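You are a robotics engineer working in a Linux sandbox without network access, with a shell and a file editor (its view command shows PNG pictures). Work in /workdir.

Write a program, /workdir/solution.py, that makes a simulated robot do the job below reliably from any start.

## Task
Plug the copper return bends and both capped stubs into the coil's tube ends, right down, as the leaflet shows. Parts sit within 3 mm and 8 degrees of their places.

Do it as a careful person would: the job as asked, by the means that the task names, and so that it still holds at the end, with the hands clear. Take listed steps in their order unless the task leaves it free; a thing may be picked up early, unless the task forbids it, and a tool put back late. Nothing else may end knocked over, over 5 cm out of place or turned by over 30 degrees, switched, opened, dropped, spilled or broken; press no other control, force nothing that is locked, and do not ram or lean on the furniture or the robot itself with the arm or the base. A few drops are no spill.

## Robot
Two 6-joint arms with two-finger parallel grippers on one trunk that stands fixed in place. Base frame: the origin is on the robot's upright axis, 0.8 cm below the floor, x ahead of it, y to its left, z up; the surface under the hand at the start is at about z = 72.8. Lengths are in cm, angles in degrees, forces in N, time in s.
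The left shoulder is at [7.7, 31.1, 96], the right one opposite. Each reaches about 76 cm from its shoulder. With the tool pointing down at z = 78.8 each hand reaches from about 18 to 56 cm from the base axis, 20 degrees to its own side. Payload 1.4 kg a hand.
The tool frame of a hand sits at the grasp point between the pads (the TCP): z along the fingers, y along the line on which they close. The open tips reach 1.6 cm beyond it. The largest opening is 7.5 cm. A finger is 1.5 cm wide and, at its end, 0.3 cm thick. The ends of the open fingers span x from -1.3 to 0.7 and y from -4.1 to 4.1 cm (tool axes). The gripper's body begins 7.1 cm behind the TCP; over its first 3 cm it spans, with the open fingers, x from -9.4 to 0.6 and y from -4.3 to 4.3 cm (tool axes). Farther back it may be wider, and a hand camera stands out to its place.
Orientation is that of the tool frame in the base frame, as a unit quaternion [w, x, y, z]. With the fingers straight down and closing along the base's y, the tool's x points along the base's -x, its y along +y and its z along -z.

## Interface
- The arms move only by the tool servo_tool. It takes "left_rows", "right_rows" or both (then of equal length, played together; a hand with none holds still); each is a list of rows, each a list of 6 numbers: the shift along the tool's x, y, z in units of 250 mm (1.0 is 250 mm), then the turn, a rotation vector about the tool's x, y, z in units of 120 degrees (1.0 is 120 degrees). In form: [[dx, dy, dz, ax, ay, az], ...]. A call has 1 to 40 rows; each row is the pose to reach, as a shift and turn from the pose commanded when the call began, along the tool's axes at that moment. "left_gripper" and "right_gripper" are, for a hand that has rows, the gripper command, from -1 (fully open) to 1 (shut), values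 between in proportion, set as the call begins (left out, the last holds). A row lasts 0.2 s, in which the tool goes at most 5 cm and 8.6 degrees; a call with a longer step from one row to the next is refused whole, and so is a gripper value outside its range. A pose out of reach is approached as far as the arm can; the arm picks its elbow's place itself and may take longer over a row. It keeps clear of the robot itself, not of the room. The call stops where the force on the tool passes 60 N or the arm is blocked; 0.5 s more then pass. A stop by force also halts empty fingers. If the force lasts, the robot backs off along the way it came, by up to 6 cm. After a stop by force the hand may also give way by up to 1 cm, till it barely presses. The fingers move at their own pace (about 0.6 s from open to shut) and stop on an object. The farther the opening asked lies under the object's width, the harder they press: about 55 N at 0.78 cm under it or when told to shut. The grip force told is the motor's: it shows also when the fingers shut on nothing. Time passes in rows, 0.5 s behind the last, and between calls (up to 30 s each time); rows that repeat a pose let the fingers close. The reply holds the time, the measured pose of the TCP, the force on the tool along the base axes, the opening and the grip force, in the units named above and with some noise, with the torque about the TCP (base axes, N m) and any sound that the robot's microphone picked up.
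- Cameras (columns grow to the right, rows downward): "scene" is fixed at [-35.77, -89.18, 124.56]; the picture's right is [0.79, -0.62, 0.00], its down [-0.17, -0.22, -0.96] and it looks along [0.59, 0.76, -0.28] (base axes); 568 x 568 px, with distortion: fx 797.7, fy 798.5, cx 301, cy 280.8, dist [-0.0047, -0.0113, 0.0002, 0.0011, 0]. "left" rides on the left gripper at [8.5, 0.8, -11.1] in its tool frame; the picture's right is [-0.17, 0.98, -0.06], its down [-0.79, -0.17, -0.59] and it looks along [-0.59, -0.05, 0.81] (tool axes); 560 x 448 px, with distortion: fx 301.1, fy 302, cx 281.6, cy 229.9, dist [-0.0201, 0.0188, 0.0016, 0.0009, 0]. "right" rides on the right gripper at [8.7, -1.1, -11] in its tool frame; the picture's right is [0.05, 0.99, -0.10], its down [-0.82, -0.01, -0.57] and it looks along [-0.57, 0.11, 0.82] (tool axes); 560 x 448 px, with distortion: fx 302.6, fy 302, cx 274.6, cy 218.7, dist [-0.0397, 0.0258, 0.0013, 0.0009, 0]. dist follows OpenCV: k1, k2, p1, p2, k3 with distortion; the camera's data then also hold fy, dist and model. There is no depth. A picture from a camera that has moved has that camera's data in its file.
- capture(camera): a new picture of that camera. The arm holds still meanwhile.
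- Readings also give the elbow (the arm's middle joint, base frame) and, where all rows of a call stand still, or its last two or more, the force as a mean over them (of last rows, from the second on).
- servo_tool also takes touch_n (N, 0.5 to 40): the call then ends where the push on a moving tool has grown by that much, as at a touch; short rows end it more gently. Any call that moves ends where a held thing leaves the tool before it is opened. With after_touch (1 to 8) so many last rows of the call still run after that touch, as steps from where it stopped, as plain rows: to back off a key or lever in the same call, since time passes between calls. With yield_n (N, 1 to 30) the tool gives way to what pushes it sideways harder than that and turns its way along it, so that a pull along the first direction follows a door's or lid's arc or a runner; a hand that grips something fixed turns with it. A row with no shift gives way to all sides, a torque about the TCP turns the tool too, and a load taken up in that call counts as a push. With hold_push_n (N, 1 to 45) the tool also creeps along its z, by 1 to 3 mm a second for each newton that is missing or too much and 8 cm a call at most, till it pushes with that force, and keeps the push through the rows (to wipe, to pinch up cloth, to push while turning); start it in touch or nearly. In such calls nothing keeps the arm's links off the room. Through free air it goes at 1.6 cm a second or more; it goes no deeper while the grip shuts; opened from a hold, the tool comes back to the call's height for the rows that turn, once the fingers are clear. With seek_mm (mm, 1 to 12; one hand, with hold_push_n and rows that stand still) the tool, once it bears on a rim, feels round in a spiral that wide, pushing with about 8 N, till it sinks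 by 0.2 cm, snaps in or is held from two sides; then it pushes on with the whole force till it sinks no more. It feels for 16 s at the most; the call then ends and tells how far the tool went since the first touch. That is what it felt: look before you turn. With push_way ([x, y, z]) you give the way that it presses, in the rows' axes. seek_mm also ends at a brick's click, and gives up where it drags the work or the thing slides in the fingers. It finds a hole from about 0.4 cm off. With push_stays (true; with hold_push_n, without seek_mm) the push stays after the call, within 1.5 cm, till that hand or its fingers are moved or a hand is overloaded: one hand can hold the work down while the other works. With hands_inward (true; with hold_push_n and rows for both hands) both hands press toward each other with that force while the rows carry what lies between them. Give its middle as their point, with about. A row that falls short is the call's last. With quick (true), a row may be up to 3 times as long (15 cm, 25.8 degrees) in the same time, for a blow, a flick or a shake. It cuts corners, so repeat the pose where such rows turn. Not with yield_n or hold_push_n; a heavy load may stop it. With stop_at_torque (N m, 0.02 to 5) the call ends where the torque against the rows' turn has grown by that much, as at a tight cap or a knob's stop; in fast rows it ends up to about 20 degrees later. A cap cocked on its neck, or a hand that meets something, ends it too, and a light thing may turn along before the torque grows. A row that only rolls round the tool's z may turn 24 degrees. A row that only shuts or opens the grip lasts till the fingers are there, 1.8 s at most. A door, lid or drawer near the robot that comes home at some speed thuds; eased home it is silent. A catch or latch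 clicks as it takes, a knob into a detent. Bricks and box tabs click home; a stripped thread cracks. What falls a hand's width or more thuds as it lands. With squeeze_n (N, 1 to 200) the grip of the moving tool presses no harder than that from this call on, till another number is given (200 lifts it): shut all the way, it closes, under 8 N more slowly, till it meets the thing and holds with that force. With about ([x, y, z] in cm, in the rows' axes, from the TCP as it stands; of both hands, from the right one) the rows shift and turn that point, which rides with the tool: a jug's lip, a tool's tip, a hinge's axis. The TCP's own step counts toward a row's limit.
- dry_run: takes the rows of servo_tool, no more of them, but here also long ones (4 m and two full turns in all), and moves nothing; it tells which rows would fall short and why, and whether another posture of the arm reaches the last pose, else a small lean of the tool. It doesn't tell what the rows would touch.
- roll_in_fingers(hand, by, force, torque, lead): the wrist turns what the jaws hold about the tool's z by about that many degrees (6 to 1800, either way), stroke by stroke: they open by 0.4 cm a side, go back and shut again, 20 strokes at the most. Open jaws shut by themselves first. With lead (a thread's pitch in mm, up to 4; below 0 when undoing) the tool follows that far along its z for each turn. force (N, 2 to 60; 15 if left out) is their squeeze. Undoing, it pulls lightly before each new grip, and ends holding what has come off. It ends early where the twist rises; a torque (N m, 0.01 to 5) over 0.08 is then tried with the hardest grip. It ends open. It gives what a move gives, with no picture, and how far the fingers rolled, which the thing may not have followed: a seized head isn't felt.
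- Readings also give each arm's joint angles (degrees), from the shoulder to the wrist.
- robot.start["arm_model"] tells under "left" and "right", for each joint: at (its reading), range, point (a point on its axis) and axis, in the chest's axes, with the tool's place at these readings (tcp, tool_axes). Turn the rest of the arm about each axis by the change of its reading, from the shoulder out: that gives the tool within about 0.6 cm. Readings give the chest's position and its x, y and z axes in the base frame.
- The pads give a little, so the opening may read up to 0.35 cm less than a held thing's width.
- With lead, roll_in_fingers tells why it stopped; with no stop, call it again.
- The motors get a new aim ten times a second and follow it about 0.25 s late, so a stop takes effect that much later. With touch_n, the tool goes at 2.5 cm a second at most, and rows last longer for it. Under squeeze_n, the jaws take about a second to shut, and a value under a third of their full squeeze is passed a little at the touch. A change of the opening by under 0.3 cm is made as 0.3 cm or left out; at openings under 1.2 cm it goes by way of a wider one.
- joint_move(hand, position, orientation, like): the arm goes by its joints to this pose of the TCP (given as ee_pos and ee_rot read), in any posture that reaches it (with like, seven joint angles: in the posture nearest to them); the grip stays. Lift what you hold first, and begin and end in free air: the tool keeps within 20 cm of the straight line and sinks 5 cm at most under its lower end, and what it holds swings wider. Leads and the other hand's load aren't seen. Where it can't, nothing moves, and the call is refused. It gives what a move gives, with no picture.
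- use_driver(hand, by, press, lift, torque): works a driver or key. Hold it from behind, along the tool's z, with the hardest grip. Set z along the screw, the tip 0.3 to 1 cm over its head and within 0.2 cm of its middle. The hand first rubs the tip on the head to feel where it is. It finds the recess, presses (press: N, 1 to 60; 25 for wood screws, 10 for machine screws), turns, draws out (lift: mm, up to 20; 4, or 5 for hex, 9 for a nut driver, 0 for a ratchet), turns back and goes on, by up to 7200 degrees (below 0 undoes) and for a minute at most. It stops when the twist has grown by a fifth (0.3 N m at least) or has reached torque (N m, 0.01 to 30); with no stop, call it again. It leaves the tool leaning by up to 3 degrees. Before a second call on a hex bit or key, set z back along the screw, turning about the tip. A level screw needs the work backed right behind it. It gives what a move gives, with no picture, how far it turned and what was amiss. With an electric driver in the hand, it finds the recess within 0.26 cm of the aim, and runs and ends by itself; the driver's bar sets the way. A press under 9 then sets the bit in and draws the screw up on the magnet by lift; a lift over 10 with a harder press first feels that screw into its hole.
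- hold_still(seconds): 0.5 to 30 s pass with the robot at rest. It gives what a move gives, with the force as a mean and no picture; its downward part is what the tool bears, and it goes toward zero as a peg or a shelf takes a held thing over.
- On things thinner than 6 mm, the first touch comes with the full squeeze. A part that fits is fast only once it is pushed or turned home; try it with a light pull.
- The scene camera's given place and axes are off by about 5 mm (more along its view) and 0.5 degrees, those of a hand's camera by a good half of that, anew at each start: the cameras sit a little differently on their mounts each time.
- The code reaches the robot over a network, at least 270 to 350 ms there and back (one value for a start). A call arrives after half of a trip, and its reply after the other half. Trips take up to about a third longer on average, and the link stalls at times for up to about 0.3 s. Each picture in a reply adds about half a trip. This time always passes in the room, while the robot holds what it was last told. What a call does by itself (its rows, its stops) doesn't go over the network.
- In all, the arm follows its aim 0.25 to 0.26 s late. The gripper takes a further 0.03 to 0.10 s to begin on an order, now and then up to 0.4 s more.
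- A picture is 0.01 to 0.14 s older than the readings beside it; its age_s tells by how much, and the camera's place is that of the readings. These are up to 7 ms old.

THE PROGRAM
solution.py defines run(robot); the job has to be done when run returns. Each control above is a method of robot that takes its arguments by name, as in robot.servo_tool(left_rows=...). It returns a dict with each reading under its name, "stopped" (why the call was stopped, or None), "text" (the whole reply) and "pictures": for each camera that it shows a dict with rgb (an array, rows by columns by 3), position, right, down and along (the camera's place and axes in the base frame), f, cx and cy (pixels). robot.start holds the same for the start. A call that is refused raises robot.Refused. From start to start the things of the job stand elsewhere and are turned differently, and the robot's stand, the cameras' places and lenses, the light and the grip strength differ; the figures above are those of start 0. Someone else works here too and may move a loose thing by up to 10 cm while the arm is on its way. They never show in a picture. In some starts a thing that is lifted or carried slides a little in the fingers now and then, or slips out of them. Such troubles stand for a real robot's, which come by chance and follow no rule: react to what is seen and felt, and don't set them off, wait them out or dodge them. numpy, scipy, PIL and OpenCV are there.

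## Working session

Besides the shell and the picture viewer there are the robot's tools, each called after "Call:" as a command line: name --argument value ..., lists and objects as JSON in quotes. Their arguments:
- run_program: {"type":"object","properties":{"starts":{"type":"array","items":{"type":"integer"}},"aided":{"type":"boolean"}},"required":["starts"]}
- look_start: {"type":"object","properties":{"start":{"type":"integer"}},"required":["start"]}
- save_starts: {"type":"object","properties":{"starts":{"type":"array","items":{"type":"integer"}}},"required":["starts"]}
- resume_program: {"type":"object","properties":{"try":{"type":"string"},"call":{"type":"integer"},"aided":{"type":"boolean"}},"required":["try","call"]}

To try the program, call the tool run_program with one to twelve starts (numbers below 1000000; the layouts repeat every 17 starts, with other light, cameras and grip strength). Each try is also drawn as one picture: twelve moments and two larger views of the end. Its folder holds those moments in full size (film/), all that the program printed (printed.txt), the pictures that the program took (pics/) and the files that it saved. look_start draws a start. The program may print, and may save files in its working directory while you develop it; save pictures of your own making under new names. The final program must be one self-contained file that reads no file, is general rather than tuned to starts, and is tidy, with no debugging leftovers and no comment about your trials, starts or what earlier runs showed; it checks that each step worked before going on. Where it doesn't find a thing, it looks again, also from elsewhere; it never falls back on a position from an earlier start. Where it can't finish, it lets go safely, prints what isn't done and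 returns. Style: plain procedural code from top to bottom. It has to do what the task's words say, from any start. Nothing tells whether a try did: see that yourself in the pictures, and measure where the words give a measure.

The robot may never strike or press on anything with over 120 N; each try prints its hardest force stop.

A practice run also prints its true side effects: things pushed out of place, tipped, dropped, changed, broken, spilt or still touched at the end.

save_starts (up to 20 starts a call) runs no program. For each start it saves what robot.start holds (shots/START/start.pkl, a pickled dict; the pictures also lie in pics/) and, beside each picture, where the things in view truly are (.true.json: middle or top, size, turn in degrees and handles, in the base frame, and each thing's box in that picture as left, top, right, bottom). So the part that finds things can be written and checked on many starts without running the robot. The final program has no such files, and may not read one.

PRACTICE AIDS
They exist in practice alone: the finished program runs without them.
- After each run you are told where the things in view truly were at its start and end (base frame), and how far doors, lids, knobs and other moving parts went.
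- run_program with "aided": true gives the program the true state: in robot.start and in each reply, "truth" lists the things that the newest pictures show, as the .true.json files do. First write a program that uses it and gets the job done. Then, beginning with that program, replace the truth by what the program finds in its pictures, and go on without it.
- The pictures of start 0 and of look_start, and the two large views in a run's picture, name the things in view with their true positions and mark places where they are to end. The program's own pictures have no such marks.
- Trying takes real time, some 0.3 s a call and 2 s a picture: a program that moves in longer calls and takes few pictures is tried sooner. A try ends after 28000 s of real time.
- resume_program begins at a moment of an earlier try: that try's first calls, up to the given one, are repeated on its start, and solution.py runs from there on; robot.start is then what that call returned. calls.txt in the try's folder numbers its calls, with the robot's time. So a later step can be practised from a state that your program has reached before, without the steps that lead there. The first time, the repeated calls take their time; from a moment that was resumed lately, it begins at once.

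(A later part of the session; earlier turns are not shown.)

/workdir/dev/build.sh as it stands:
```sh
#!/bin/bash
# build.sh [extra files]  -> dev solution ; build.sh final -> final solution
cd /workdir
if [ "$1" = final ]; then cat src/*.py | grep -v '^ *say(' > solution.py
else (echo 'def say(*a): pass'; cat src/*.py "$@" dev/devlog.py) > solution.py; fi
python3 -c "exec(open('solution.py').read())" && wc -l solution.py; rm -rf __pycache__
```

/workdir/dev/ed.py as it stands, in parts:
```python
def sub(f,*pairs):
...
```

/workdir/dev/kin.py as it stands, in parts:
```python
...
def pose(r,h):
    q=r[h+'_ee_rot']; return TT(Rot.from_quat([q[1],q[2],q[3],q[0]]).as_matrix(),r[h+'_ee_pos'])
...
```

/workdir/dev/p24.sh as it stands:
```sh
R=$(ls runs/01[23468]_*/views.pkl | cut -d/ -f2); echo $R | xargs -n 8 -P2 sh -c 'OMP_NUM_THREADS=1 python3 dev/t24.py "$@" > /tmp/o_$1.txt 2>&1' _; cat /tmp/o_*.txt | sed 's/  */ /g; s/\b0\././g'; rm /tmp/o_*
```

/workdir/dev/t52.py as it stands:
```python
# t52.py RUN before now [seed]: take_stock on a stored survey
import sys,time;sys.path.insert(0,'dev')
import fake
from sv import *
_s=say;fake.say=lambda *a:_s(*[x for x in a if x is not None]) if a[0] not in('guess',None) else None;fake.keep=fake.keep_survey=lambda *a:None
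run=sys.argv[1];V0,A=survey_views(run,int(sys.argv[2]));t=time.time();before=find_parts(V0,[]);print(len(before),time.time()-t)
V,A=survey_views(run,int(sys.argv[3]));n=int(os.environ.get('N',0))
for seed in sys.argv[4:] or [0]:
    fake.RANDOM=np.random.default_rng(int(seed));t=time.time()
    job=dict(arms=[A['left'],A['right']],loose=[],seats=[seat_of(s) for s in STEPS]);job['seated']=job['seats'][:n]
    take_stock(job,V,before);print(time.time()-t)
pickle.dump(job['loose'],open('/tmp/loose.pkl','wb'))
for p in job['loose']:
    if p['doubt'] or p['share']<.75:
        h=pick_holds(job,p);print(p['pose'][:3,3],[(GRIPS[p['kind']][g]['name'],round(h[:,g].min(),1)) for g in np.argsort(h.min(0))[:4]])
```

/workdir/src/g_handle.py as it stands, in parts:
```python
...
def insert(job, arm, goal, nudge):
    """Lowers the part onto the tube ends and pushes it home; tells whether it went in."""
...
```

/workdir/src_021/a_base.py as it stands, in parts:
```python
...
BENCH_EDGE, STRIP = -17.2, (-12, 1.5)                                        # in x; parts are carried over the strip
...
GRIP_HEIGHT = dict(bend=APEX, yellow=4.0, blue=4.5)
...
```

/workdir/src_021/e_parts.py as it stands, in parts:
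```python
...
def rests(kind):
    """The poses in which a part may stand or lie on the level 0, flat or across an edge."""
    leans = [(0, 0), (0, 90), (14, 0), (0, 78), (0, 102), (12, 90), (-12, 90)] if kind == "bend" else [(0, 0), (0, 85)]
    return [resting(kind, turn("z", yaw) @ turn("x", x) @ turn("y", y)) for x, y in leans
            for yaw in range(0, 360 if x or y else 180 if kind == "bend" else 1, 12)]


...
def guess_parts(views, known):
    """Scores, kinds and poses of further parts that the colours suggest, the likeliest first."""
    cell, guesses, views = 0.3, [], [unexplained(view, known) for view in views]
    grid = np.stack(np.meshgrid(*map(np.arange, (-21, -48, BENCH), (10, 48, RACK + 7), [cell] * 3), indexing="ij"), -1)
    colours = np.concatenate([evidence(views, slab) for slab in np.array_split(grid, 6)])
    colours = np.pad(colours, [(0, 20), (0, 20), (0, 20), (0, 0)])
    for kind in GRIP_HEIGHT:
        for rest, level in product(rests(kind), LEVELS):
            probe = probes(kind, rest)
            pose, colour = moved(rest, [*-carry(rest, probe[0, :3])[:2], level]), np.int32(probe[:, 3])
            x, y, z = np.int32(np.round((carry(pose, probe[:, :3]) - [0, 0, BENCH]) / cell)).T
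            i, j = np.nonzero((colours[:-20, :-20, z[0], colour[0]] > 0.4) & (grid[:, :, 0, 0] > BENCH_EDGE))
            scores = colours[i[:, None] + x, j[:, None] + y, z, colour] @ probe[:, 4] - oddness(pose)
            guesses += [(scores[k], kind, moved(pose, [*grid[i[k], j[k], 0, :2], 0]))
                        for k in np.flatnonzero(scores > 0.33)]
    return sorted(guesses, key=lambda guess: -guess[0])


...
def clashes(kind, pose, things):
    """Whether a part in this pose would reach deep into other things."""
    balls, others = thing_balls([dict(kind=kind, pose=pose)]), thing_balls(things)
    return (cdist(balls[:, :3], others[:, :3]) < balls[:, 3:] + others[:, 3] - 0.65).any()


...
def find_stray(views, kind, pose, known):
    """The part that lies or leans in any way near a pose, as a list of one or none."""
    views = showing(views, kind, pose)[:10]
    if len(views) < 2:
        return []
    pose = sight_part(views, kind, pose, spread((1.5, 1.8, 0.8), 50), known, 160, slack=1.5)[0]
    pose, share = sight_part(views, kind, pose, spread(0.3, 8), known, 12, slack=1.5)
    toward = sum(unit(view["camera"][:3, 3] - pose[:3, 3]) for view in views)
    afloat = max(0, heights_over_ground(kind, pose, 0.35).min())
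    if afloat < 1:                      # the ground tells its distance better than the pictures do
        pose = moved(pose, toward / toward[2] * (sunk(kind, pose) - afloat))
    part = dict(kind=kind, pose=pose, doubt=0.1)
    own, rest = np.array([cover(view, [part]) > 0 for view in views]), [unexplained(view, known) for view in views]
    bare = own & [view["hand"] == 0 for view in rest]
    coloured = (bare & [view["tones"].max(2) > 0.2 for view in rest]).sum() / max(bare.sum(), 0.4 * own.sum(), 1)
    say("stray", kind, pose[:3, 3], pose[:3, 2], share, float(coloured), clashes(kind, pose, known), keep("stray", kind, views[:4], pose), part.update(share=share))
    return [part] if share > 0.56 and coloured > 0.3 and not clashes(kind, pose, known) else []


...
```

View /workdir/v/a.png

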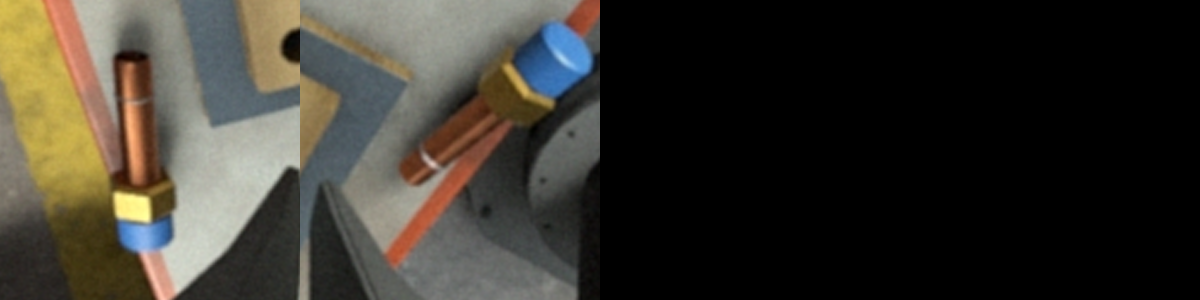

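```bash
cd /workdir && python3 - <<'E'
import sys; sys.path.insert(0,'dev')
from ed import sub
sub('e_parts.py',
('''    for kind in GRIP_HEIGHT:
        for rest, level in product(rests(kind), LEVELS):''',
'''    for kind in GRIP_HEIGHT:
        searched = (grid[:, :, 0, 0] > BENCH_EDGE) | (kind != "bend")       # the bench's red edge looks like copper
        for rest, level in product(rests(kind), LEVELS):'''),
('''& (grid[:, :, 0, 0] > BENCH_EDGE))
''','''& searched)
'''),
('''    return [part] if share > 0.56 and coloured > 0.3 and not clashes(kind, pose, known) else []''',
'''    possible = (pose[0, 3] > BENCH_EDGE or kind != "bend") and not clashes(kind, pose, known)
    return [part] if share > 0.56 and coloured > 0.3 and possible else []'''))
E
dev/build.sh; for n in 6 7 9; do N=7 OMP_NUM_THREADS=1 python3 dev/t52.py 021_start70 0 $n 0 2>&1 | cut -c1-220; done
```

```text
1921 solution.py
9 26.653035640716553
FOUND ('y', [-10.5, -16.1, -12.5], 1.0, 0.82) ('b', [-17.0, -25.0, -12.6], 0.09, 0.76)
13.485281944274902
9 27.54033613204956
FOUND ('y', [-10.5, -16.0, -12.5], 1.0, 0.86) ('b', [-17.0, -25.0, -12.6], 0.09, 0.81)
16.63256812095642
9 28.178304433822632
FOUND ('y', [-10.5, -16.0, -12.5], 1.0, 0.85) ('b', [-17.1, -24.9, -12.6], 0.09, 0.86)
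16.55840754508972
```

```bash
cd /workdir && timeout 570 bash dev/p24.sh | cut -c1-110
```

```text
(no output)
```

```bash
cd /workdir; pgrep -af t24 | head; ls /tmp/o_* 2>/dev/null; cat /tmp/o_*.txt 2>/dev/null | sed 's/  */ /g; s/\b0\././g' | cut -c1-110
```

```text
/tmp/o_012_start0.txt
/tmp/o_012_start6.txt
/tmp/o_014_start14.txt
/tmp/o_016_start24.txt
/tmp/o_018_start38.txt
/tmp/o_018_start50.txt
== 0 9 fits 168 t 23 extra min [1. .87]
== 10 9 fits 169 t 23 extra min [1. .67]
== 11 9 fits 169 t 26 extra min [1. .79]
== 12 10 fits 132 t 16 extra min [1. .56]
 yellow [-12. 17. -11.] err [ -6.3 -14.7 -1.8] tilt 84 0 dyaw 0 [1. .56]
 bend [ 4. -30. -12.] err [-.1 -.1 -.4] tilt 90 99 dyaw 1 [1. .72]
== 13 10 fits 119 t 19 extra min [1. .55]
 yellow [-12. 12. -11.] err [-6.6 -9.5 -1.7] tilt 84 0 dyaw 0 [1. .55]
== 2 9 fits 169 t 21 extra min [1. .76]
== 3 9 fits 156 t 23 extra min [1. .8]
== 4 9 fits 169 t 27 extra min [1. .79]
== 6 9 fits 169 t 25 extra min [1. .82]
== 8 9 fits 169 t 22 extra min [1. .81]
== 9 9 fits 169 t 22 extra min [1. .65]
== 1 9 fits 169 t 26 extra min [1. .8]
== 15 9 fits 167 t 25 extra min [1. .81]
== 16 9 fits 152 t 23 extra min [1. .81]
== 5 9 fits 169 t 24 extra min [1. .8]
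== 10 9 fits 169 t 38 extra min [1. .7]
== 14 9 fits 126 t 35 extra min [1. .83]
== 4 9 fits 142 t 35 extra min [1. .85]
== 7 9 fits 121 t 32 extra min [1. .84]
== 18 9 fits 133 t 29 extra min [1. .83]
== 19 9 fits 100 t 25 extra min [1. .78]
== 20 9 fits 114 t 31 extra min [1. .78]
Traceback (most recent call last):
 File "/workdir/dev/t24.py", line 5, in <module>
 V,A,T=load_survey(run);G=[];fake.say=lambda *a:G.append(a);t0=time.time()
 ~~~~~~~~~~~^^^^^
 File "/workdir/dev/fake.py", line 51, in load_survey
 L=pickle.load(open(f'runs/{run}/log.pkl','rb'));V,A=pickle.load(open(f'runs/{run}/views.pkl','rb'))
 ~~~~^^^^^^^^^^^^^^^^^^^^^^^^^^^^
FileNotFoundError: [Errno 2] No such file or directory: 'runs/016_start21/log.pkl'
== 24 9 fits 169 t 36 extra min [1. .82]
== 26 9 fits 121 t 31 extra min [1. .8]
== 27 9 fits 127 t 26 extra min [1. .74]
 bend [-15. 11. -11.] err [.2 .1 .5] tilt 0 14 dyaw 0 [1. .81]
== 28 9 fits 131 t 34 extra min [1. .78]
== 31 9 fits 104 t 28 extra min [1. .81]
== 32 9 fits 169 t 37 extra min [1. .8]
== 34 9 fits 169 t 38 extra min [1. .88]
== 35 9 fits 89 t 25 extra min [1. .85]
== 50 9 fits 83 t 24 extra min [1. .81]
```

```bash
cd /workdir && rm -f /tmp/o_*; dev/build.sh final; awk 'length>120' solution.py; grep -n "say\b\|keep(\|pickle\|open(\|truth" solution.py; python3 - <<'E'
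import ast,builtins
src=open('/workdir/solution.py').read();t=ast.parse(src)
top=set()
for n in ast.walk(t):
    if isinstance(n,(ast.FunctionDef,ast.ClassDef)): top.add(n.name)
    if isinstance(n,(ast.Import,ast.ImportFrom)): top|={(a.asname or a.name) for a in n.names}
for n in t.body:
    if isinstance(n,ast.Assign): top|={x.id for x in ast.walk(n) if isinstance(x,ast.Name) and isinstance(x.ctx,ast.Store)}
loads={x.id for x in ast.walk(t) if isinstance(x,ast.Name) and isinstance(x.ctx,ast.Load)}
print('unused top',top-loads)
for f in t.body:
    if isinstance(f,ast.FunctionDef):
        st={x.id for x in ast.walk(f) if isinstance(x,ast.Name) and isinstance(x.ctx,ast.Store)}|{a.arg for a in ast.walk(f) if isinstance(a,ast.arg)}
        ld={x.id for x in ast.walk(f) if isinstance(x,ast.Name) and isinstance(x.ctx,ast.Load)}
        if st-ld-{'_'}: print(f.name,'unused',st-ld-{'_'})
        if ld-st-top-set(dir(builtins)): print(f.name,'undefined',ld-st-top-set(dir(builtins)))
E
```

```text
1844 solution.py
unused top {'run'}
send undefined {'refusal'}
finish undefined {'trouble'}
run undefined {'trouble'}
```

Call:
run_program --starts '[109,110,111,112,113,114,115,116,117,118]'

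```text
start 109: the program ran to its end; ended at 865 s after 471 calls; force stops 0; side effects: none; picture: runs/022_start109/film.png
truly, at the start (base frame, cm): return bend middle [40.3, 14.6, 75.4], turned -42.0 degrees; return bend middle [44.2, 22.4, 75.4], turned 90.0 degrees; return bend middle [48.3, 28.9, 74.5], turned 16.0 degrees; return bend middle [54.7, 29.3, 74.5], turned -26.0 degrees; return bend middle [44.0, -25.3, 75.4], turned 90.0 degrees; return bend middle [48.9, -25.3, 75.4], turned 90.0 degrees; return bend middle [53.8, -25.3, 75.4], turned 90.0 degrees; yellow capped inlet stub middle [36.2, -20.7, 77.1], turned -159.0 degrees; blue capped outlet stub middle [39.2, -27.5, 77.1], turned -22.0 degrees; evaporator coil middle [51.4, -1.5, 80.0], turned -90.0 degrees; coil job board middle [46.5, -1.5, 73.6], turned -90.0 degrees; coil leaflet middle [68.0, -15.0, 85.9], turned -90.0 degrees
truly, at the end (base frame, cm): return bend middle [49.8, 6.9, 87.2], turned -90.0 degrees; return bend middle [53.0, 5.0, 87.2], turned 90.0 degrees; return bend middle [49.8, -0.5, 87.2], turned -91.0 degrees; return bend middle [53.0, -2.4, 87.2], turned -90.0 degrees; return bend middle [51.4, -14.5, 87.2], turned -30.0 degrees; return bend middle [49.8, -8.0, 87.2], turned 90.0 degrees; return bend middle [53.0, -9.8, 87.2], turned 89.0 degrees; yellow capped inlet stub middle [49.8, 12.4, 88.9], turned -109.0 degrees; blue capped outlet stub middle [53.0, 10.6, 88.9], turned -27.0 degrees; sponge middle [62.1, -48.1, 74.3]; degreaser spray trigger middle [74.8, -42.8, 95.2], turned to -0.0 degrees (shut 0.0, open 20.0); thermostat dial middle [28.0, 88.7, 86.1], turned to -50.0 degrees (shut -50.0, open 50.0)
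truly, parts that move: degreaser spray trigger turns from 0 (shut) to 20 (open) degrees: -0 at the start, -0 to -0 on the way, -0 at the end; long nose pliers handle turns from 0 (shut) to 35 (open) degrees: -0 at the start, -0 to -0 on the way, -0 at the end; bench scale tare button slides from 0 (shut) to 2 (open) mm: -0 at the start, -0 to -0 on the way, -0 at the end; thermostat dial turns from -50 (shut) to 50 (open) degrees: -50 at the start, -50 to -50 on the way, -50 at the end
9 of 9 parts are in place.

start 110: the program ran to its end; ended at 961 s after 512 calls; force stops 0; side effects: none; picture: runs/022_start110/film.png
truly, at the start (base frame, cm): return bend middle [37.7, 15.0, 74.3], turned -117.0 degrees; return bend middle [42.2, 27.5, 74.3], turned 87.0 degrees; return bend middle [35.6, 34.7, 73.5], turned -164.0 degrees; return bend middle [51.5, 27.0, 74.3], turned 87.0 degrees; return bend middle [39.8, -18.5, 74.3], turned 87.0 degrees; return bend middle [44.5, -18.8, 74.3], turned 87.0 degrees; return bend middle [49.7, -26.1, 74.0], turned -91.0 degrees; yellow capped inlet stub middle [31.3, -12.7, 75.1], turned -148.0 degrees; blue capped outlet stub middle [30.6, -25.7, 75.1], turned -122.0 degrees; evaporator coil middle [48.0, 4.1, 78.8], turned -93.0 degrees; coil job board middle [43.3, 4.4, 72.6], turned -93.0 degrees; coil leaflet middle [64.1, -10.2, 84.9], turned -93.0 degrees
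truly, at the end (base frame, cm): return bend middle [46.9, 12.3, 85.7], turned -93.0 degrees; return bend middle [49.5, 3.1, 85.7], turned 87.0 degrees; return bend middle [49.9, 10.3, 85.7], turned 87.0 degrees; return bend middle [46.6, 5.1, 85.7], turned 87.0 degrees; return bend middle [49.2, -4.0, 85.7], turned 87.0 degrees; return bend middle [46.2, -2.0, 85.7], turned 88.0 degrees; return bend middle [47.4, -8.4, 85.7], turned -33.0 degrees; yellow capped inlet stub middle [47.1, 17.6, 87.4], turned -83.0 degrees; blue capped outlet stub middle [50.2, 15.7, 87.4], turned -87.0 degrees; sponge middle [58.4, -42.9, 73.3]; paint brush middle [61.2, 31.0, 72.4], turned -80.0 degrees
truly, parts that move: long nose pliers handle turns from 0 (shut) to 35 (open) degrees: -0 at the start, -0 to -0 on the way, -0 at the end; degreaser spray trigger turns from 0 (shut) to 20 (open) degrees: -0 at the start, -0 to -0 on the way, -0 at the end; bench scale tare button slides from 0 (shut) to 2 (open) mm: -0 at the start, -0 to -0 on the way, -0 at the end
Setback with 6 parts in: a part may not sit in its place.
9 of 9 parts are in place.

start 111: the program ran to its end; ended at 867 s after 499 calls; force stops 0; side effects: none; picture: runs/022_start111/film.png
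truly, at the start (base frame, cm): return bend middle [44.6, 8.5, 74.1], turned 91.0 degrees; return bend middle [52.9, 20.4, 74.1], turned 84.0 degrees; return bend middle [57.6, 19.9, 74.1], turned 84.0 degrees; return bend middle [62.3, 19.4, 74.1], turned 84.0 degrees; return bend middle [48.0, -25.8, 74.1], turned 84.0 degrees; return bend middle [52.1, -32.2, 73.7], turned -52.0 degrees; return bend middle [57.4, -26.8, 74.1], turned 84.0 degrees; yellow capped inlet stub middle [41.4, -21.4, 75.7], turned 25.0 degrees; blue capped outlet stub middle [40.5, -31.9, 74.9], turned 112.0 degrees
truly, at the end (base frame, cm): return bend middle [58.2, -11.7, 85.5], turned 84.0 degrees; return bend middle [56.8, 4.8, 85.5], turned 84.0 degrees; return bend middle [59.7, 2.7, 85.5], turned 84.0 degrees; return bend middle [56.0, -2.4, 85.5], turned 84.0 degrees; return bend middle [55.3, -9.5, 85.5], turned 84.0 degrees; return bend middle [56.2, -16.0, 85.5], turned -36.0 degrees; return bend middle [59.0, -4.5, 85.5], turned 84.0 degrees; yellow capped inlet stub middle [57.3, 10.2, 87.2], turned 55.0 degrees; blue capped outlet stub middle [60.3, 8.1, 87.2], turned 115.0 degrees; sponge middle [64.9, -51.8, 73.0]
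truly, parts that move: long nose pliers handle turns from 0 (shut) to 35 (open) degrees: -0 at the start, -0 to -0 on the way, -0 at the end
9 of 9 parts are in place.

start 112: the program ran to its end; ended at 1143 s after 600 calls; force stops 0; side effects: none; picture: runs/022_start112/film.png
truly, at the start (base frame, cm): return bend middle [27.7, 11.3, 74.1], turned -113.0 degrees; return bend middle [34.8, 10.6, 74.5], turned -100.0 degrees; return bend middle [42.5, 23.0, 74.5], turned 84.0 degrees; return bend middle [31.2, -16.1, 74.5], turned -102.0 degrees; return bend middle [33.2, -31.9, 72.6], turned -2.0 degrees; return bend middle [37.9, -33.9, 72.3], turned -84.0 degrees; yellow capped inlet stub middle [24.5, -15.8, 75.3], turned -18.0 degrees; blue capped outlet stub middle [25.8, -20.7, 76.2], turned -174.0 degrees; evaporator coil middle [42.7, -1.3, 79.1], turned -96.0 degrees; coil job board middle [37.8, -0.8, 72.7], turned -96.0 degrees; coil leaflet middle [57.8, -16.3, 85.0], turned -96.0 degrees; sponge middle [48.8, -44.9, 73.3]; paint brush middle [57.5, 23.8, 72.5], turned -89.0 degrees
truly, at the end (base frame, cm): return bend middle [41.3, -14.3, 86.4], turned 145.0 degrees; return bend middle [43.4, -9.8, 86.4], turned -95.0 degrees; return bend middle [41.7, 7.3, 86.4], turned 85.0 degrees; return bend middle [41.0, -0.1, 86.4], turned 85.0 degrees; return bend middle [40.3, -7.6, 86.4], turned -96.0 degrees; return bend middle [44.7, 5.2, 86.4], turned 85.0 degrees; return bend middle [44.0, -2.3, 86.4], turned 85.0 degrees; yellow capped inlet stub middle [42.2, 12.9, 88.1], turned 42.0 degrees; blue capped outlet stub middle [45.2, 10.8, 88.1], turned -113.0 degrees; sponge middle [48.8, -44.9, 73.3]; degreaser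 spray trigger middle [69.1, -46.3, 94.2], turned to -0.0 degrees (shut 0.0, open 20.0); degreaser spray middle [67.0, -49.3, 85.2], turned -124.0 degrees; long screwdriver middle [60.3, 52.3, 73.4], turned -92.0 degrees; paint brush middle [57.5, 23.8, 72.5], turned -89.0 degrees
truly, parts that move: degreaser spray trigger turns from 0 (shut) to 20 (open) degrees: -0 at the start, -0 to -0 on the way, -0 at the end; long nose pliers handle turns from 0 (shut) to 35 (open) degrees: -0 at the start, -0 to -0 on the way, -0 at the end; bench scale tare button slides from 0 (shut) to 2 (open) mm: -0 at the start, -0 to -0 on the way, -0 at the end
Setback with 0 parts in: the part sits badly in the fingers.
9 of 9 parts are in place.

start 113: the program ran to its end; ended at 1407 s after 582 calls; force stops 0; side effects: none; picture: runs/022_start113/film.png
truly, at the start (base frame, cm): return bend middle [50.2, 9.0, 75.0], turned 81.0 degrees; return bend middle [52.7, 24.2, 75.0], turned 84.0 degrees; return bend middle [57.6, 23.6, 75.0], turned 84.0 degrees; return bend middle [62.4, 23.1, 75.0], turned 84.0 degrees; return bend middle [49.4, -18.9, 75.0], turned 165.0 degrees; return bend middle [49.5, -31.9, 72.8], turned 13.0 degrees; return bend middle [57.2, -24.7, 75.0], turned 84.0 degrees; yellow capped inlet stub middle [42.9, -15.7, 76.7], turned -33.0 degrees; blue capped outlet stub middle [37.9, -22.7, 75.8], turned 102.0 degrees
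truly, at the end (base frame, cm): return bend middle [58.1, -9.0, 86.8], turned 83.0 degrees; return bend middle [55.9, 0.6, 86.8], turned 84.0 degrees; return bend middle [59.7, 5.8, 86.8], turned 84.0 degrees; return bend middle [71.8, 22.5, 74.5], turned 94.0 degrees; return bend middle [55.1, -6.8, 86.8], turned -96.0 degrees; return bend middle [56.7, 8.0, 86.8], turned 84.0 degrees; return bend middle [58.9, -1.6, 86.8], turned 84.0 degrees; yellow capped inlet stub middle [42.9, -15.7, 76.7], turned -33.0 degrees; blue capped outlet stub middle [37.9, -22.7, 75.8], turned 102.0 degrees; sponge middle [61.8, -47.3, 73.8]
truly, parts that move: degreaser spray trigger turns from 0 (shut) to 20 (open) degrees: -0 at the start, -0 to -0 on the way, -0 at the end; long nose pliers handle turns from 0 (shut) to 35 (open) degrees: 0 at the start, 0 to 0 on the way, 0 at the end
Setback with 1 parts in: the part slipped out of the fingers.
Setback with 6 parts in: no part can be gripped.
Setback with 6 parts in: no part can be gripped.
Setback with 6 parts in: no part can be gripped.
Setback with 6 parts in: no part can be gripped.
Setback with 6 parts in: no part can be gripped.
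Setback with 6 parts in: no part can be gripped.
Not done: return bend in tube ends (7, 15).
Not done: blue capped outlet stub in tube ends (8,).
Not done: yellow capped inlet stub in tube ends (0,).
6 of 9 parts are in place.

start 114: the simulator could not run this start; take another

start 115: the program ran to its end; ended at 2617 s after 1011 calls; force stops 0; side effects: none; picture: runs/022_start115/film.png
truly, at the start (base frame, cm): return bend middle [44.8, 12.9, 74.6], turned 114.0 degrees; return bend middle [50.9, 34.0, 72.4], turned -26.0 degrees; return bend middle [55.6, 23.6, 74.6], turned 85.0 degrees; return bend middle [60.0, 28.2, 74.6], turned 161.0 degrees; return bend middle [46.3, -24.7, 74.6], turned 85.0 degrees; return bend middle [52.8, -29.9, 74.6], turned 177.0 degrees; return bend middle [56.3, -25.6, 74.6], turned 85.0 degrees; yellow capped inlet stub middle [39.2, -19.7, 76.4], turned 90.0 degrees; blue capped outlet stub middle [41.2, -26.6, 76.4], turned 97.0 degrees
truly, at the end (base frame, cm): return bend middle [54.2, 0.2, 86.7], turned 84.0 degrees; return bend middle [56.6, -9.6, 86.7], turned -96.0 degrees; return bend middle [58.0, 5.6, 86.7], turned 84.0 degrees; return bend middle [72.3, 13.2, 72.4], turned -164.0 degrees; return bend middle [53.5, -7.4, 86.7], turned 85.0 degrees; return bend middle [54.9, 7.8, 86.7], turned -96.0 degrees; return bend middle [57.3, -2.0, 86.7], turned 84.0 degrees; yellow capped inlet stub middle [39.2, -19.7, 76.4], turned 90.0 degrees; blue capped outlet stub middle [41.2, -26.6, 76.4], turned 97.0 degrees
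truly, parts that move: degreaser spray trigger turns from 0 (shut) to 20 (open) degrees: -0 at the start, -0 to -0 on the way, -0 at the end; long nose pliers handle turns from 0 (shut) to 35 (open) degrees: -0 at the start, -0 to -0 on the way, -0 at the end
Setback with 2 parts in: the part slipped out of the fingers.
Setback with 2 parts in: the part slipped out of the fingers.
Setback with 4 parts in: the part slipped out of the fingers.
Setback with 4 parts in: the part slipped out of the fingers.
Setback with 6 parts in: no part for the next place was found.
Setback with 6 parts in: no part for the next place was found.
Setback with 6 parts in: no part for the next place was found.
Setback with 6 parts in: no part can be gripped.
Setback with 6 parts in: no part for the next place was found.
Setback with 6 parts in: no part for the next place was found.
Not done: return bend in tube ends (7, 15).
Not done: blue capped outlet stub in tube ends (8,).
Not done: yellow capped inlet stub in tube ends (0,).
6 of 9 parts are in place.

start 116: the program ran to its end; ended at 913 s after 506 calls; force stops 0; side effects: none; picture: runs/022_start116/film.png
truly, at the start (base frame, cm): return bend middle [31.5, 24.2, 72.6], turned 32.0 degrees; return bend middle [36.9, 39.8, 73.9], turned 95.0 degrees; return bend middle [41.6, 40.2, 73.9], turned 95.0 degrees; return bend middle [40.2, 47.9, 73.0], turned -5.0 degrees; return bend middle [38.4, 1.9, 73.9], turned 49.0 degrees; return bend middle [46.0, -13.1, 73.0], turned 3.0 degrees; return bend middle [50.3, -4.8, 73.9], turned 95.0 degrees; yellow capped inlet stub middle [34.0, -6.3, 75.5], turned 33.0 degrees; blue capped outlet stub middle [35.6, -14.3, 74.7], turned -96.0 degrees; evaporator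 coil middle [45.9, 17.7, 78.3], turned -85.0 degrees; coil job board middle [41.3, 17.3, 72.2], turned -85.0 degrees; paint brush middle [54.9, 45.8, 72.0], turned -78.0 degrees; sponge middle [58.9, -25.8, 72.9]; coil leaflet middle [63.9, 5.8, 84.5], turned -85.0 degrees; wire brush middle [63.4, 42.4, 73.2], turned -70.0 degrees
truly, at the end (base frame, cm): return bend middle [44.7, 11.3, 85.1], turned 95.0 degrees; return bend middle [44.0, 18.3, 85.1], turned -85.0 degrees; return bend middle [43.4, 25.4, 85.1], turned 95.0 degrees; return bend middle [47.2, 16.8, 85.1], turned -85.0 degrees; return bend middle [46.6, 23.9, 85.1], turned 95.0 degrees; return bend middle [46.7, 5.2, 85.1], turned -25.0 degrees; return bend middle [47.9, 9.8, 85.1], turned 95.0 degrees; yellow capped inlet stub middle [42.9, 30.7, 86.8], turned 94.0 degrees; blue capped outlet stub middle [46.1, 29.2, 86.8], turned -21.0 degrees; paint brush middle [54.9, 45.8, 72.0], turned -78.0 degrees; evaporator coil middle [45.6, 17.6, 78.3], turned -85.0 degrees; coil job board middle [41.3, 17.3, 72.2], turned -85.0 degrees; wire brush middle [63.4, 42.4, 73.2], turned -70.0 degrees; sponge middle [58.9, -25.8, 72.9]
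truly, parts that move: long nose pliers handle turns from 0 (shut) to 35 (open) degrees: -0 at the start, -0 to -0 on the way, -0 at the end; degreaser spray trigger turns from 0 (shut) to 20 (open) degrees: -0 at the start, -0 to -0 on the way, -0 at the end
9 of 9 parts are in place.

start 117: the program ran to its end; ended at 890 s after 482 calls; force stops 0; side effects: none; picture: runs/022_start117/film.png
truly, at the start (base frame, cm): return bend middle [35.5, 2.2, 73.9], turned -98.0 degrees; return bend middle [43.2, 14.7, 73.9], turned 83.0 degrees; return bend middle [48.0, 14.1, 73.9], turned 83.0 degrees; return bend middle [52.8, 13.5, 73.9], turned 83.0 degrees; return bend middle [37.4, -32.5, 73.9], turned 83.0 degrees; return bend middle [41.8, -38.3, 73.9], turned 157.0 degrees; return bend middle [47.1, -33.7, 73.9], turned 83.0 degrees; yellow capped inlet stub middle [33.9, -25.0, 75.6], turned -10.0 degrees; blue capped outlet stub middle [30.4, -38.7, 74.7], turned 123.0 degrees; evaporator coil middle [47.5, -9.8, 78.5], turned -97.0 degrees; coil job board middle [42.7, -9.2, 72.1], turned -97.0 degrees; coil leaflet middle [62.4, -25.2, 84.4], turned -97.0 degrees; sponge middle [50.4, -50.9, 72.8]
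truly, at the end (base frame, cm): return bend middle [48.1, -18.2, 85.6], turned -97.0 degrees; return bend middle [49.0, -10.9, 85.6], turned 83.0 degrees; return bend middle [49.9, -3.5, 85.6], turned 83.0 degrees; return bend middle [47.0, -1.3, 85.6], turned 83.0 degrees; return bend middle [46.0, -22.7, 85.6], turned -37.0 degrees; return bend middle [46.1, -8.7, 85.6], turned -97.0 degrees; return bend middle [45.2, -16.0, 85.6], turned 83.0 degrees; yellow capped inlet stub middle [47.6, 4.2, 87.3], turned -44.0 degrees; blue capped outlet stub middle [50.6, 1.9, 87.3], turned 100.0 degrees; sponge middle [50.4, -50.9, 72.8]; thermostat dial middle [35.0, 82.5, 84.6], turned to -50.0 degrees (shut -50.0, open 50.0); degreaser spray trigger middle [70.1, -55.9, 93.7], turned to -0.0 degrees (shut 0.0, open 20.0); coil leaflet middle [62.4, -25.2, 84.4], turned -97.0 degrees; wiring loom middle [58.9, 72.8, 80.6]; control box middle [41.2, 84.2, 79.9], turned 24.0 degrees
truly, parts that move: degreaser spray trigger turns from 0 (shut) to 20 (open) degrees: -0 at the start, -0 to -0 on the way, -0 at the end; thermostat dial turns from -50 (shut) to 50 (open) degrees: -50 at the start, -50 to -50 on the way, -50 at the end; fan selector turns from -45 (shut) to 45 (open) degrees: -45 at the start, -45 to -45 on the way, -45 at the end; long nose pliers handle turns from 0 (shut) to 35 (open) degrees: -0 at the start, -0 to -0 on the way, -0 at the end; fresh air lever slides from 0 (shut) to 45 (open) mm: 0 at the start, 0 to 0 on the way, 0 at the end
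9 of 9 parts are in place.

start 118: the program ran to its end; ended at 885 s after 500 calls; force stops 0; side effects: none; picture: runs/022_start118/film.png
truly, at the start (base frame, cm): return bend middle [42.5, 8.1, 73.8], turned 114.0 degrees; return bend middle [50.4, 20.4, 73.8], turned 84.0 degrees; return bend middle [55.1, 19.9, 73.8], turned 84.0 degrees; return bend middle [59.9, 19.4, 73.8], turned 84.0 degrees; return bend middle [45.4, -26.1, 73.8], turned 84.0 degrees; return bend middle [52.5, -34.3, 72.9], turned 176.0 degrees; return bend middle [54.9, -27.1, 73.8], turned 84.0 degrees; yellow capped inlet stub middle [41.9, -18.6, 75.4], turned 43.0 degrees; blue capped outlet stub middle [38.2, -23.0, 75.4], turned 20.0 degrees; evaporator coil middle [55.0, -3.6, 78.3], turned -96.0 degrees; coil job board middle [50.3, -3.1, 72.0], turned -96.0 degrees; coil leaflet middle [70.2, -18.8, 84.3], turned -96.0 degrees
truly, at the end (base frame, cm): return bend middle [56.4, -4.7, 85.3], turned 84.0 degrees; return bend middle [54.3, 4.7, 85.3], turned 84.0 degrees; return bend middle [53.5, -2.5, 85.3], turned 84.0 degrees; return bend middle [57.2, 2.6, 85.3], turned 84.0 degrees; return bend middle [55.6, -11.9, 85.3], turned 84.0 degrees; return bend middle [52.7, -9.8, 85.3], turned -96.0 degrees; return bend middle [53.6, -16.3, 85.3], turned -36.0 degrees; yellow capped inlet stub middle [54.8, 10.1, 87.0], turned 91.0 degrees; blue capped outlet stub middle [57.8, 8.0, 87.0], turned 32.0 degrees; sponge middle [61.9, -52.8, 72.7]; degreaser spray trigger middle [74.0, -44.9, 93.6], turned to -0.0 degrees (shut 0.0, open 20.0)
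truly, parts that move: degreaser spray trigger turns from 0 (shut) to 20 (open) degrees: -0 at the start, -0 to -0 on the way, -0 at the end; long nose pliers handle turns from 0 (shut) to 35 (open) degrees: -0 at the start, -0 to -0 on the way, -0 at the end
9 of 9 parts are in place.
```

```bash
cd /workdir && ls runs/022_start113 runs/022_start113/film; ls runs/022_start113/pics | wc -l; head -5 runs/022_start113/calls.txt | cut -c1-300; grep -n "left the tool\|joint_move" runs/022_start11[35]/calls.txt | cut -c1-260
```

```text
runs/022_start113:
calls.txt
film
film.png
pics
printed.txt
solution.py

runs/022_start113/film:
00_0s.png
01_45s.png
02_88s.png
03_142s.png
04_228s.png
05_322s.png
06_420s.png
07_576s.png
08_789s.png
09_1027s.png
10_1217s.png
11_1407s.png
520
1 2.5 s servo_tool
2 7.3 s servo_tool
3 7.7 s capture
4 10.8 s servo_tool
5 11.2 s capture
runs/022_start113/calls.txt:132:132 287.3 s joint_move
runs/022_start113/calls.txt:133:133 288.3 s joint_move
runs/022_start115/calls.txt:187:187 378.5 s joint_move
runs/022_start115/calls.txt:188:188 379.5 s joint_move
runs/022_start115/calls.txt:245:245 530.4 s joint_move
runs/022_start115/calls.txt:246:246 531.4 s joint_move
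runs/022_start115/calls.txt:422:422 876.0 s joint_move
runs/022_start115/calls.txt:423:423 877.1 s joint_move
runs/022_start115/calls.txt:513:513 1140.7 s joint_move
runs/022_start115/calls.txt:514:514 1141.8 s joint_move
```

View /workdir/runs/022_start113/film.png

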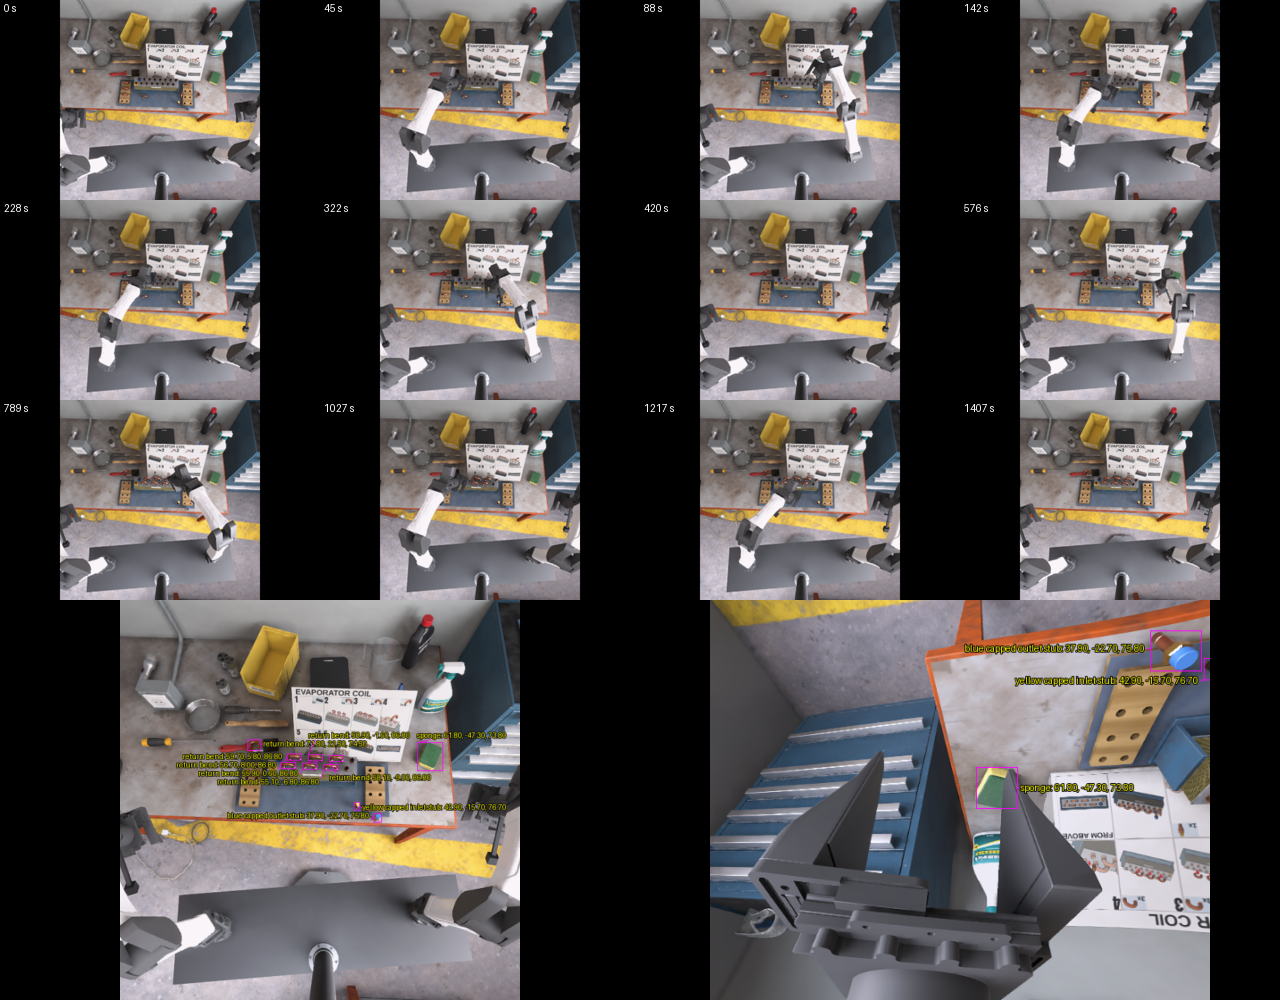

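```bash
cd /workdir && sed -n 108,136p runs/022_start113/calls.txt | tr '\n' ';'; echo; ls runs/022_start113/pics | grep png | sed -n 48,66p | tr '\n' ' '; echo; for r in 165,190 228,247 400,424 495,515; do sed -n ${r}p runs/022_start115/calls.txt | sed 's/servo_tool/s/; s/capture/C/; s/ s / /' | tr '\n' ';'; echo; echo; done; cat dev/devlog.py
```

```text
108 249.6 s servo_tool;109 250.8 s servo_tool;110 251.1 s capture;111 251.6 s capture;112 253.3 s servo_tool;113 256.0 s servo_tool;114 256.3 s capture;115 256.8 s capture;116 263.3 s servo_tool;117 267.7 s servo_tool;118 268.0 s capture;119 270.7 s servo_tool;120 271.0 s capture;121 273.4 s servo_tool;122 273.8 s capture;123 276.0 s servo_tool;124 276.3 s capture;125 277.9 s servo_tool;126 279.1 s servo_tool;127 280.9 s servo_tool;128 282.2 s servo_tool;129 283.4 s servo_tool;130 284.7 s servo_tool;131 286.3 s servo_tool;132 287.3 s joint_move;133 288.3 s joint_move;134 292.4 s servo_tool;135 294.4 s servo_tool;136 294.8 s capture;
123_right.png 128_left.png 129_right.png 131_left.png 132_right.png 135_left.png 136_right.png 140_left.png 141_right.png 144_left.png 147_left.png 149_left.png 151_left.png 164_left.png 166_left.png 170_right.png 172_right.png 174_right.png 177_right.png 
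165 339.0 C;166 340.8 s;167 343.4 s;168 343.8 C;169 344.2 C;170 350.4 s;171 356.1 s;172 356.4 C;173 359.1 s;174 359.4 C;175 361.6 s;176 362.0 C;177 364.0 s;178 364.4 C;179 365.8 s;180 367.7 s;181 369.0 s;182 370.3 s;183 371.6 s;184 372.9 s;185 374.7 s;186 377.4 s;187 378.5 joint_move;188 379.5 joint_move;189 384.6 s;190 389.7 s;

228 481.1 C;229 500.3 s;230 502.2 s;231 509.5 s;232 509.8 C;233 512.4 s;234 512.8 C;235 515.2 s;236 515.6 C;237 517.8 s;238 518.2 C;239 519.6 s;240 521.5 s;241 522.8 s;242 524.1 s;243 525.7 s;244 529.3 s;245 530.4 joint_move;246 531.4 joint_move;247 538.5 s;

400 834.0 C;401 835.6 s;402 838.3 s;403 838.6 C;404 839.2 C;405 848.3 s;406 849.3 s;407 851.2 s;408 854.8 s;409 855.2 C;410 857.8 s;411 858.2 C;412 860.6 s;413 861.0 C;414 863.2 s;415 863.5 C;416 865.0 s;417 866.8 s;418 868.2 s;419 869.4 s;420 871.1 s;421 875.0 s;422 876.0 joint_move;423 877.1 joint_move;424 879.9 s;

495 1077.8 C;496 1082.8 s;497 1083.1 C;498 1114.9 s;499 1117.3 s;500 1117.7 C;501 1120.4 s;502 1120.7 C;503 1123.0 s;504 1123.3 C;505 1125.6 s;506 1125.9 C;507 1127.4 s;508 1128.8 s;509 1130.1 s;510 1131.9 s;511 1134.2 s;512 1139.7 s;513 1140.7 joint_move;514 1141.8 joint_move;515 1145.7 s;



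# ---- dev logging
import pickle, time, traceback, zlib
np.set_printoptions(precision=2, suppress=True, linewidth=200)
LOG, NOTE, TRUTH = [], [], {}
KEPT = []
def say(*a):
    a = [x for x in a if x is not None]
    if not a or a[0] == 'guess': return
    NOTE.append(f'[{len(LOG)-1}] ' + ' '.join('%.2f' % x if isinstance(x, float) else str(x) for x in a)); open('note.txt', 'a').write(NOTE[-1] + '\n')
class Spy:
    def __init__(s, robot):
        s.r, s.start, s.Refused = robot, robot.start, robot.Refused
        LOG.append(('start', {}, robot.start, 0)); s.truth = robot.start.get('truth')
    def __getattr__(s, name):
        def call(**k):
            t = time.time()
            try: r = getattr(s.r, name)(**k)
            except s.Refused as e:
                LOG.append((name, k, str(e), 0)); say('REFUSED', name, e); raise
            LOG.append((name, k, dict(r, pictures={}), time.time() - t))
            s.truth = r.get('truth') or s.truth
            extra = [l for l in r['text'].split('\n') if not l.startswith(('left_', 'right_', 'time', 'chest', 'left joints', 'right joints', 'stop', 'head'))]
            if name != 'capture' and (r.get('stopped') or extra): say('TEXT', r.get('stopped'), extra)
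            return r
        return call
_run = run
def run(robot):
    t = time.time(); c = time.process_time()
    try: _run(Spy(robot))
    except Exception: print(traceback.format_exc()[-900:])
    finally:
        for k in KEPT:
            for v in k[3]: v['rgb'] = cv2.imdecode(v['rgb'], 1)
        pickle.dump(KEPT, open('kept.pkl', 'wb')); pickle.dump([(n, k, r if isinstance(r, str) or n in ('start', 'capture') else dict(r, pictures={}), t) for n, k, r, t in LOG], open('log.pkl', 'wb')); open('note.txt', 'w').write('\n'.join(NOTE) + '\n')
        print('calls', len(LOG), 'real', int(time.time() - t), 'cpu', int(time.process_time() - c))
def deg(g): return np.r_[g[:3],np.degrees(g[3:])]
def slim(v): return {k:v[k] for k in v if k not in('light','tones','hand')}
def tru(robot,name,near=None):
    T=[t for t in robot.truth if name in t['name']]
    if near is not None and T: T=[min(T,key=lambda t:norm(np.array(t['centre'])-near))]
    return T
def keep(tag,kind,views,pose): KEPT.append((len(LOG)-1,tag,kind,[dict(slim(v),hand=np.packbits(v['hand']>0),rgb=cv2.imencode('.png',v['rgb'])[1]) for v in views],pose))
def keep_survey(job,views):
    TRUTH['n']=TRUTH.get('n',-1)+1
    pickle.dump(([(v['side'],slim(v)) for v in views],{a['side']:{k:a[k] for k in a if k not in('robot','partner')} for a in job['arms']}),open('views%s.pkl'%(TRUTH['n'] or ''),'wb'))
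def true_off(arm,goal,kind=None):
    rb=arm['robot'];kind=kind or arm['held']['kind']
    if not rb.truth or not tru(rb,'evap'): return None
    c=tru(rb,'evap')[0];sc=c['size'][0]/32.75;C=frame(turn('z',c['yaw']+90),np.r_[c['centre'][:2],c['foot_top_z'][1]]);mid=carry(goal,[0,0,1.85 if kind=='bend' else 3.47])
    t=tru(rb,kind,carry(C,sc*mid))
    return t and 'TRUE %s %s'%(carry(inv(C),t[0]['centre'])/sc-mid,t[0]['tilt'])
```

```bash
cd /workdir && cat runs/022_start113/pics/151_left.json | head -c 700; echo; python3 - <<'E'
import glob,os,cv2,numpy as np
def caps(run):
    calls=[l.split() for l in open(f'runs/{run}/calls.txt')]
    c=[int(x[0]) for x in calls if x[3]=='capture']
    p=sorted([f for f in glob.glob(f'runs/{run}/pics/*.png') if not os.path.basename(f).startswith('000')],key=lambda f:int(os.path.basename(f).split('_')[0]))
    print(len(c),len(p));return dict(zip(c,p))
a=caps('022_start113');b=caps('022_start115')
fs=[a[120],a[124],b[178],b[238],b[415],b[506]]
ims=[cv2.imread(f) for f in fs];print(fs)
cv2.imwrite('v/a.png',np.vstack([np.hstack(ims[:3]),np.hstack(ims[3:])]))
E
```

```text
{"position": [60.78, 36.64, 81.13], "right": [0.7752, -0.1521, 0.6131], "down": [-0.6214, -0.3585, 0.6967], "along": [0.1138, -0.9211, -0.3725], "f": 323.0, "cx": 276.1, "cy": 232.9, "fy": 323.0, "dist": [-0.0325, 0.0091, 0.0008, 0.0003, 0], "model": "radial", "age_s": 0.023}
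257 257
434 434
['runs/022_start113/pics/147_left.png', 'runs/022_start113/pics/151_left.png', 'runs/022_start115/pics/210_right.png', 'runs/022_start115/pics/276_right.png', 'runs/022_start115/pics/463_left.png', 'runs/022_start115/pics/559_left.png']
```

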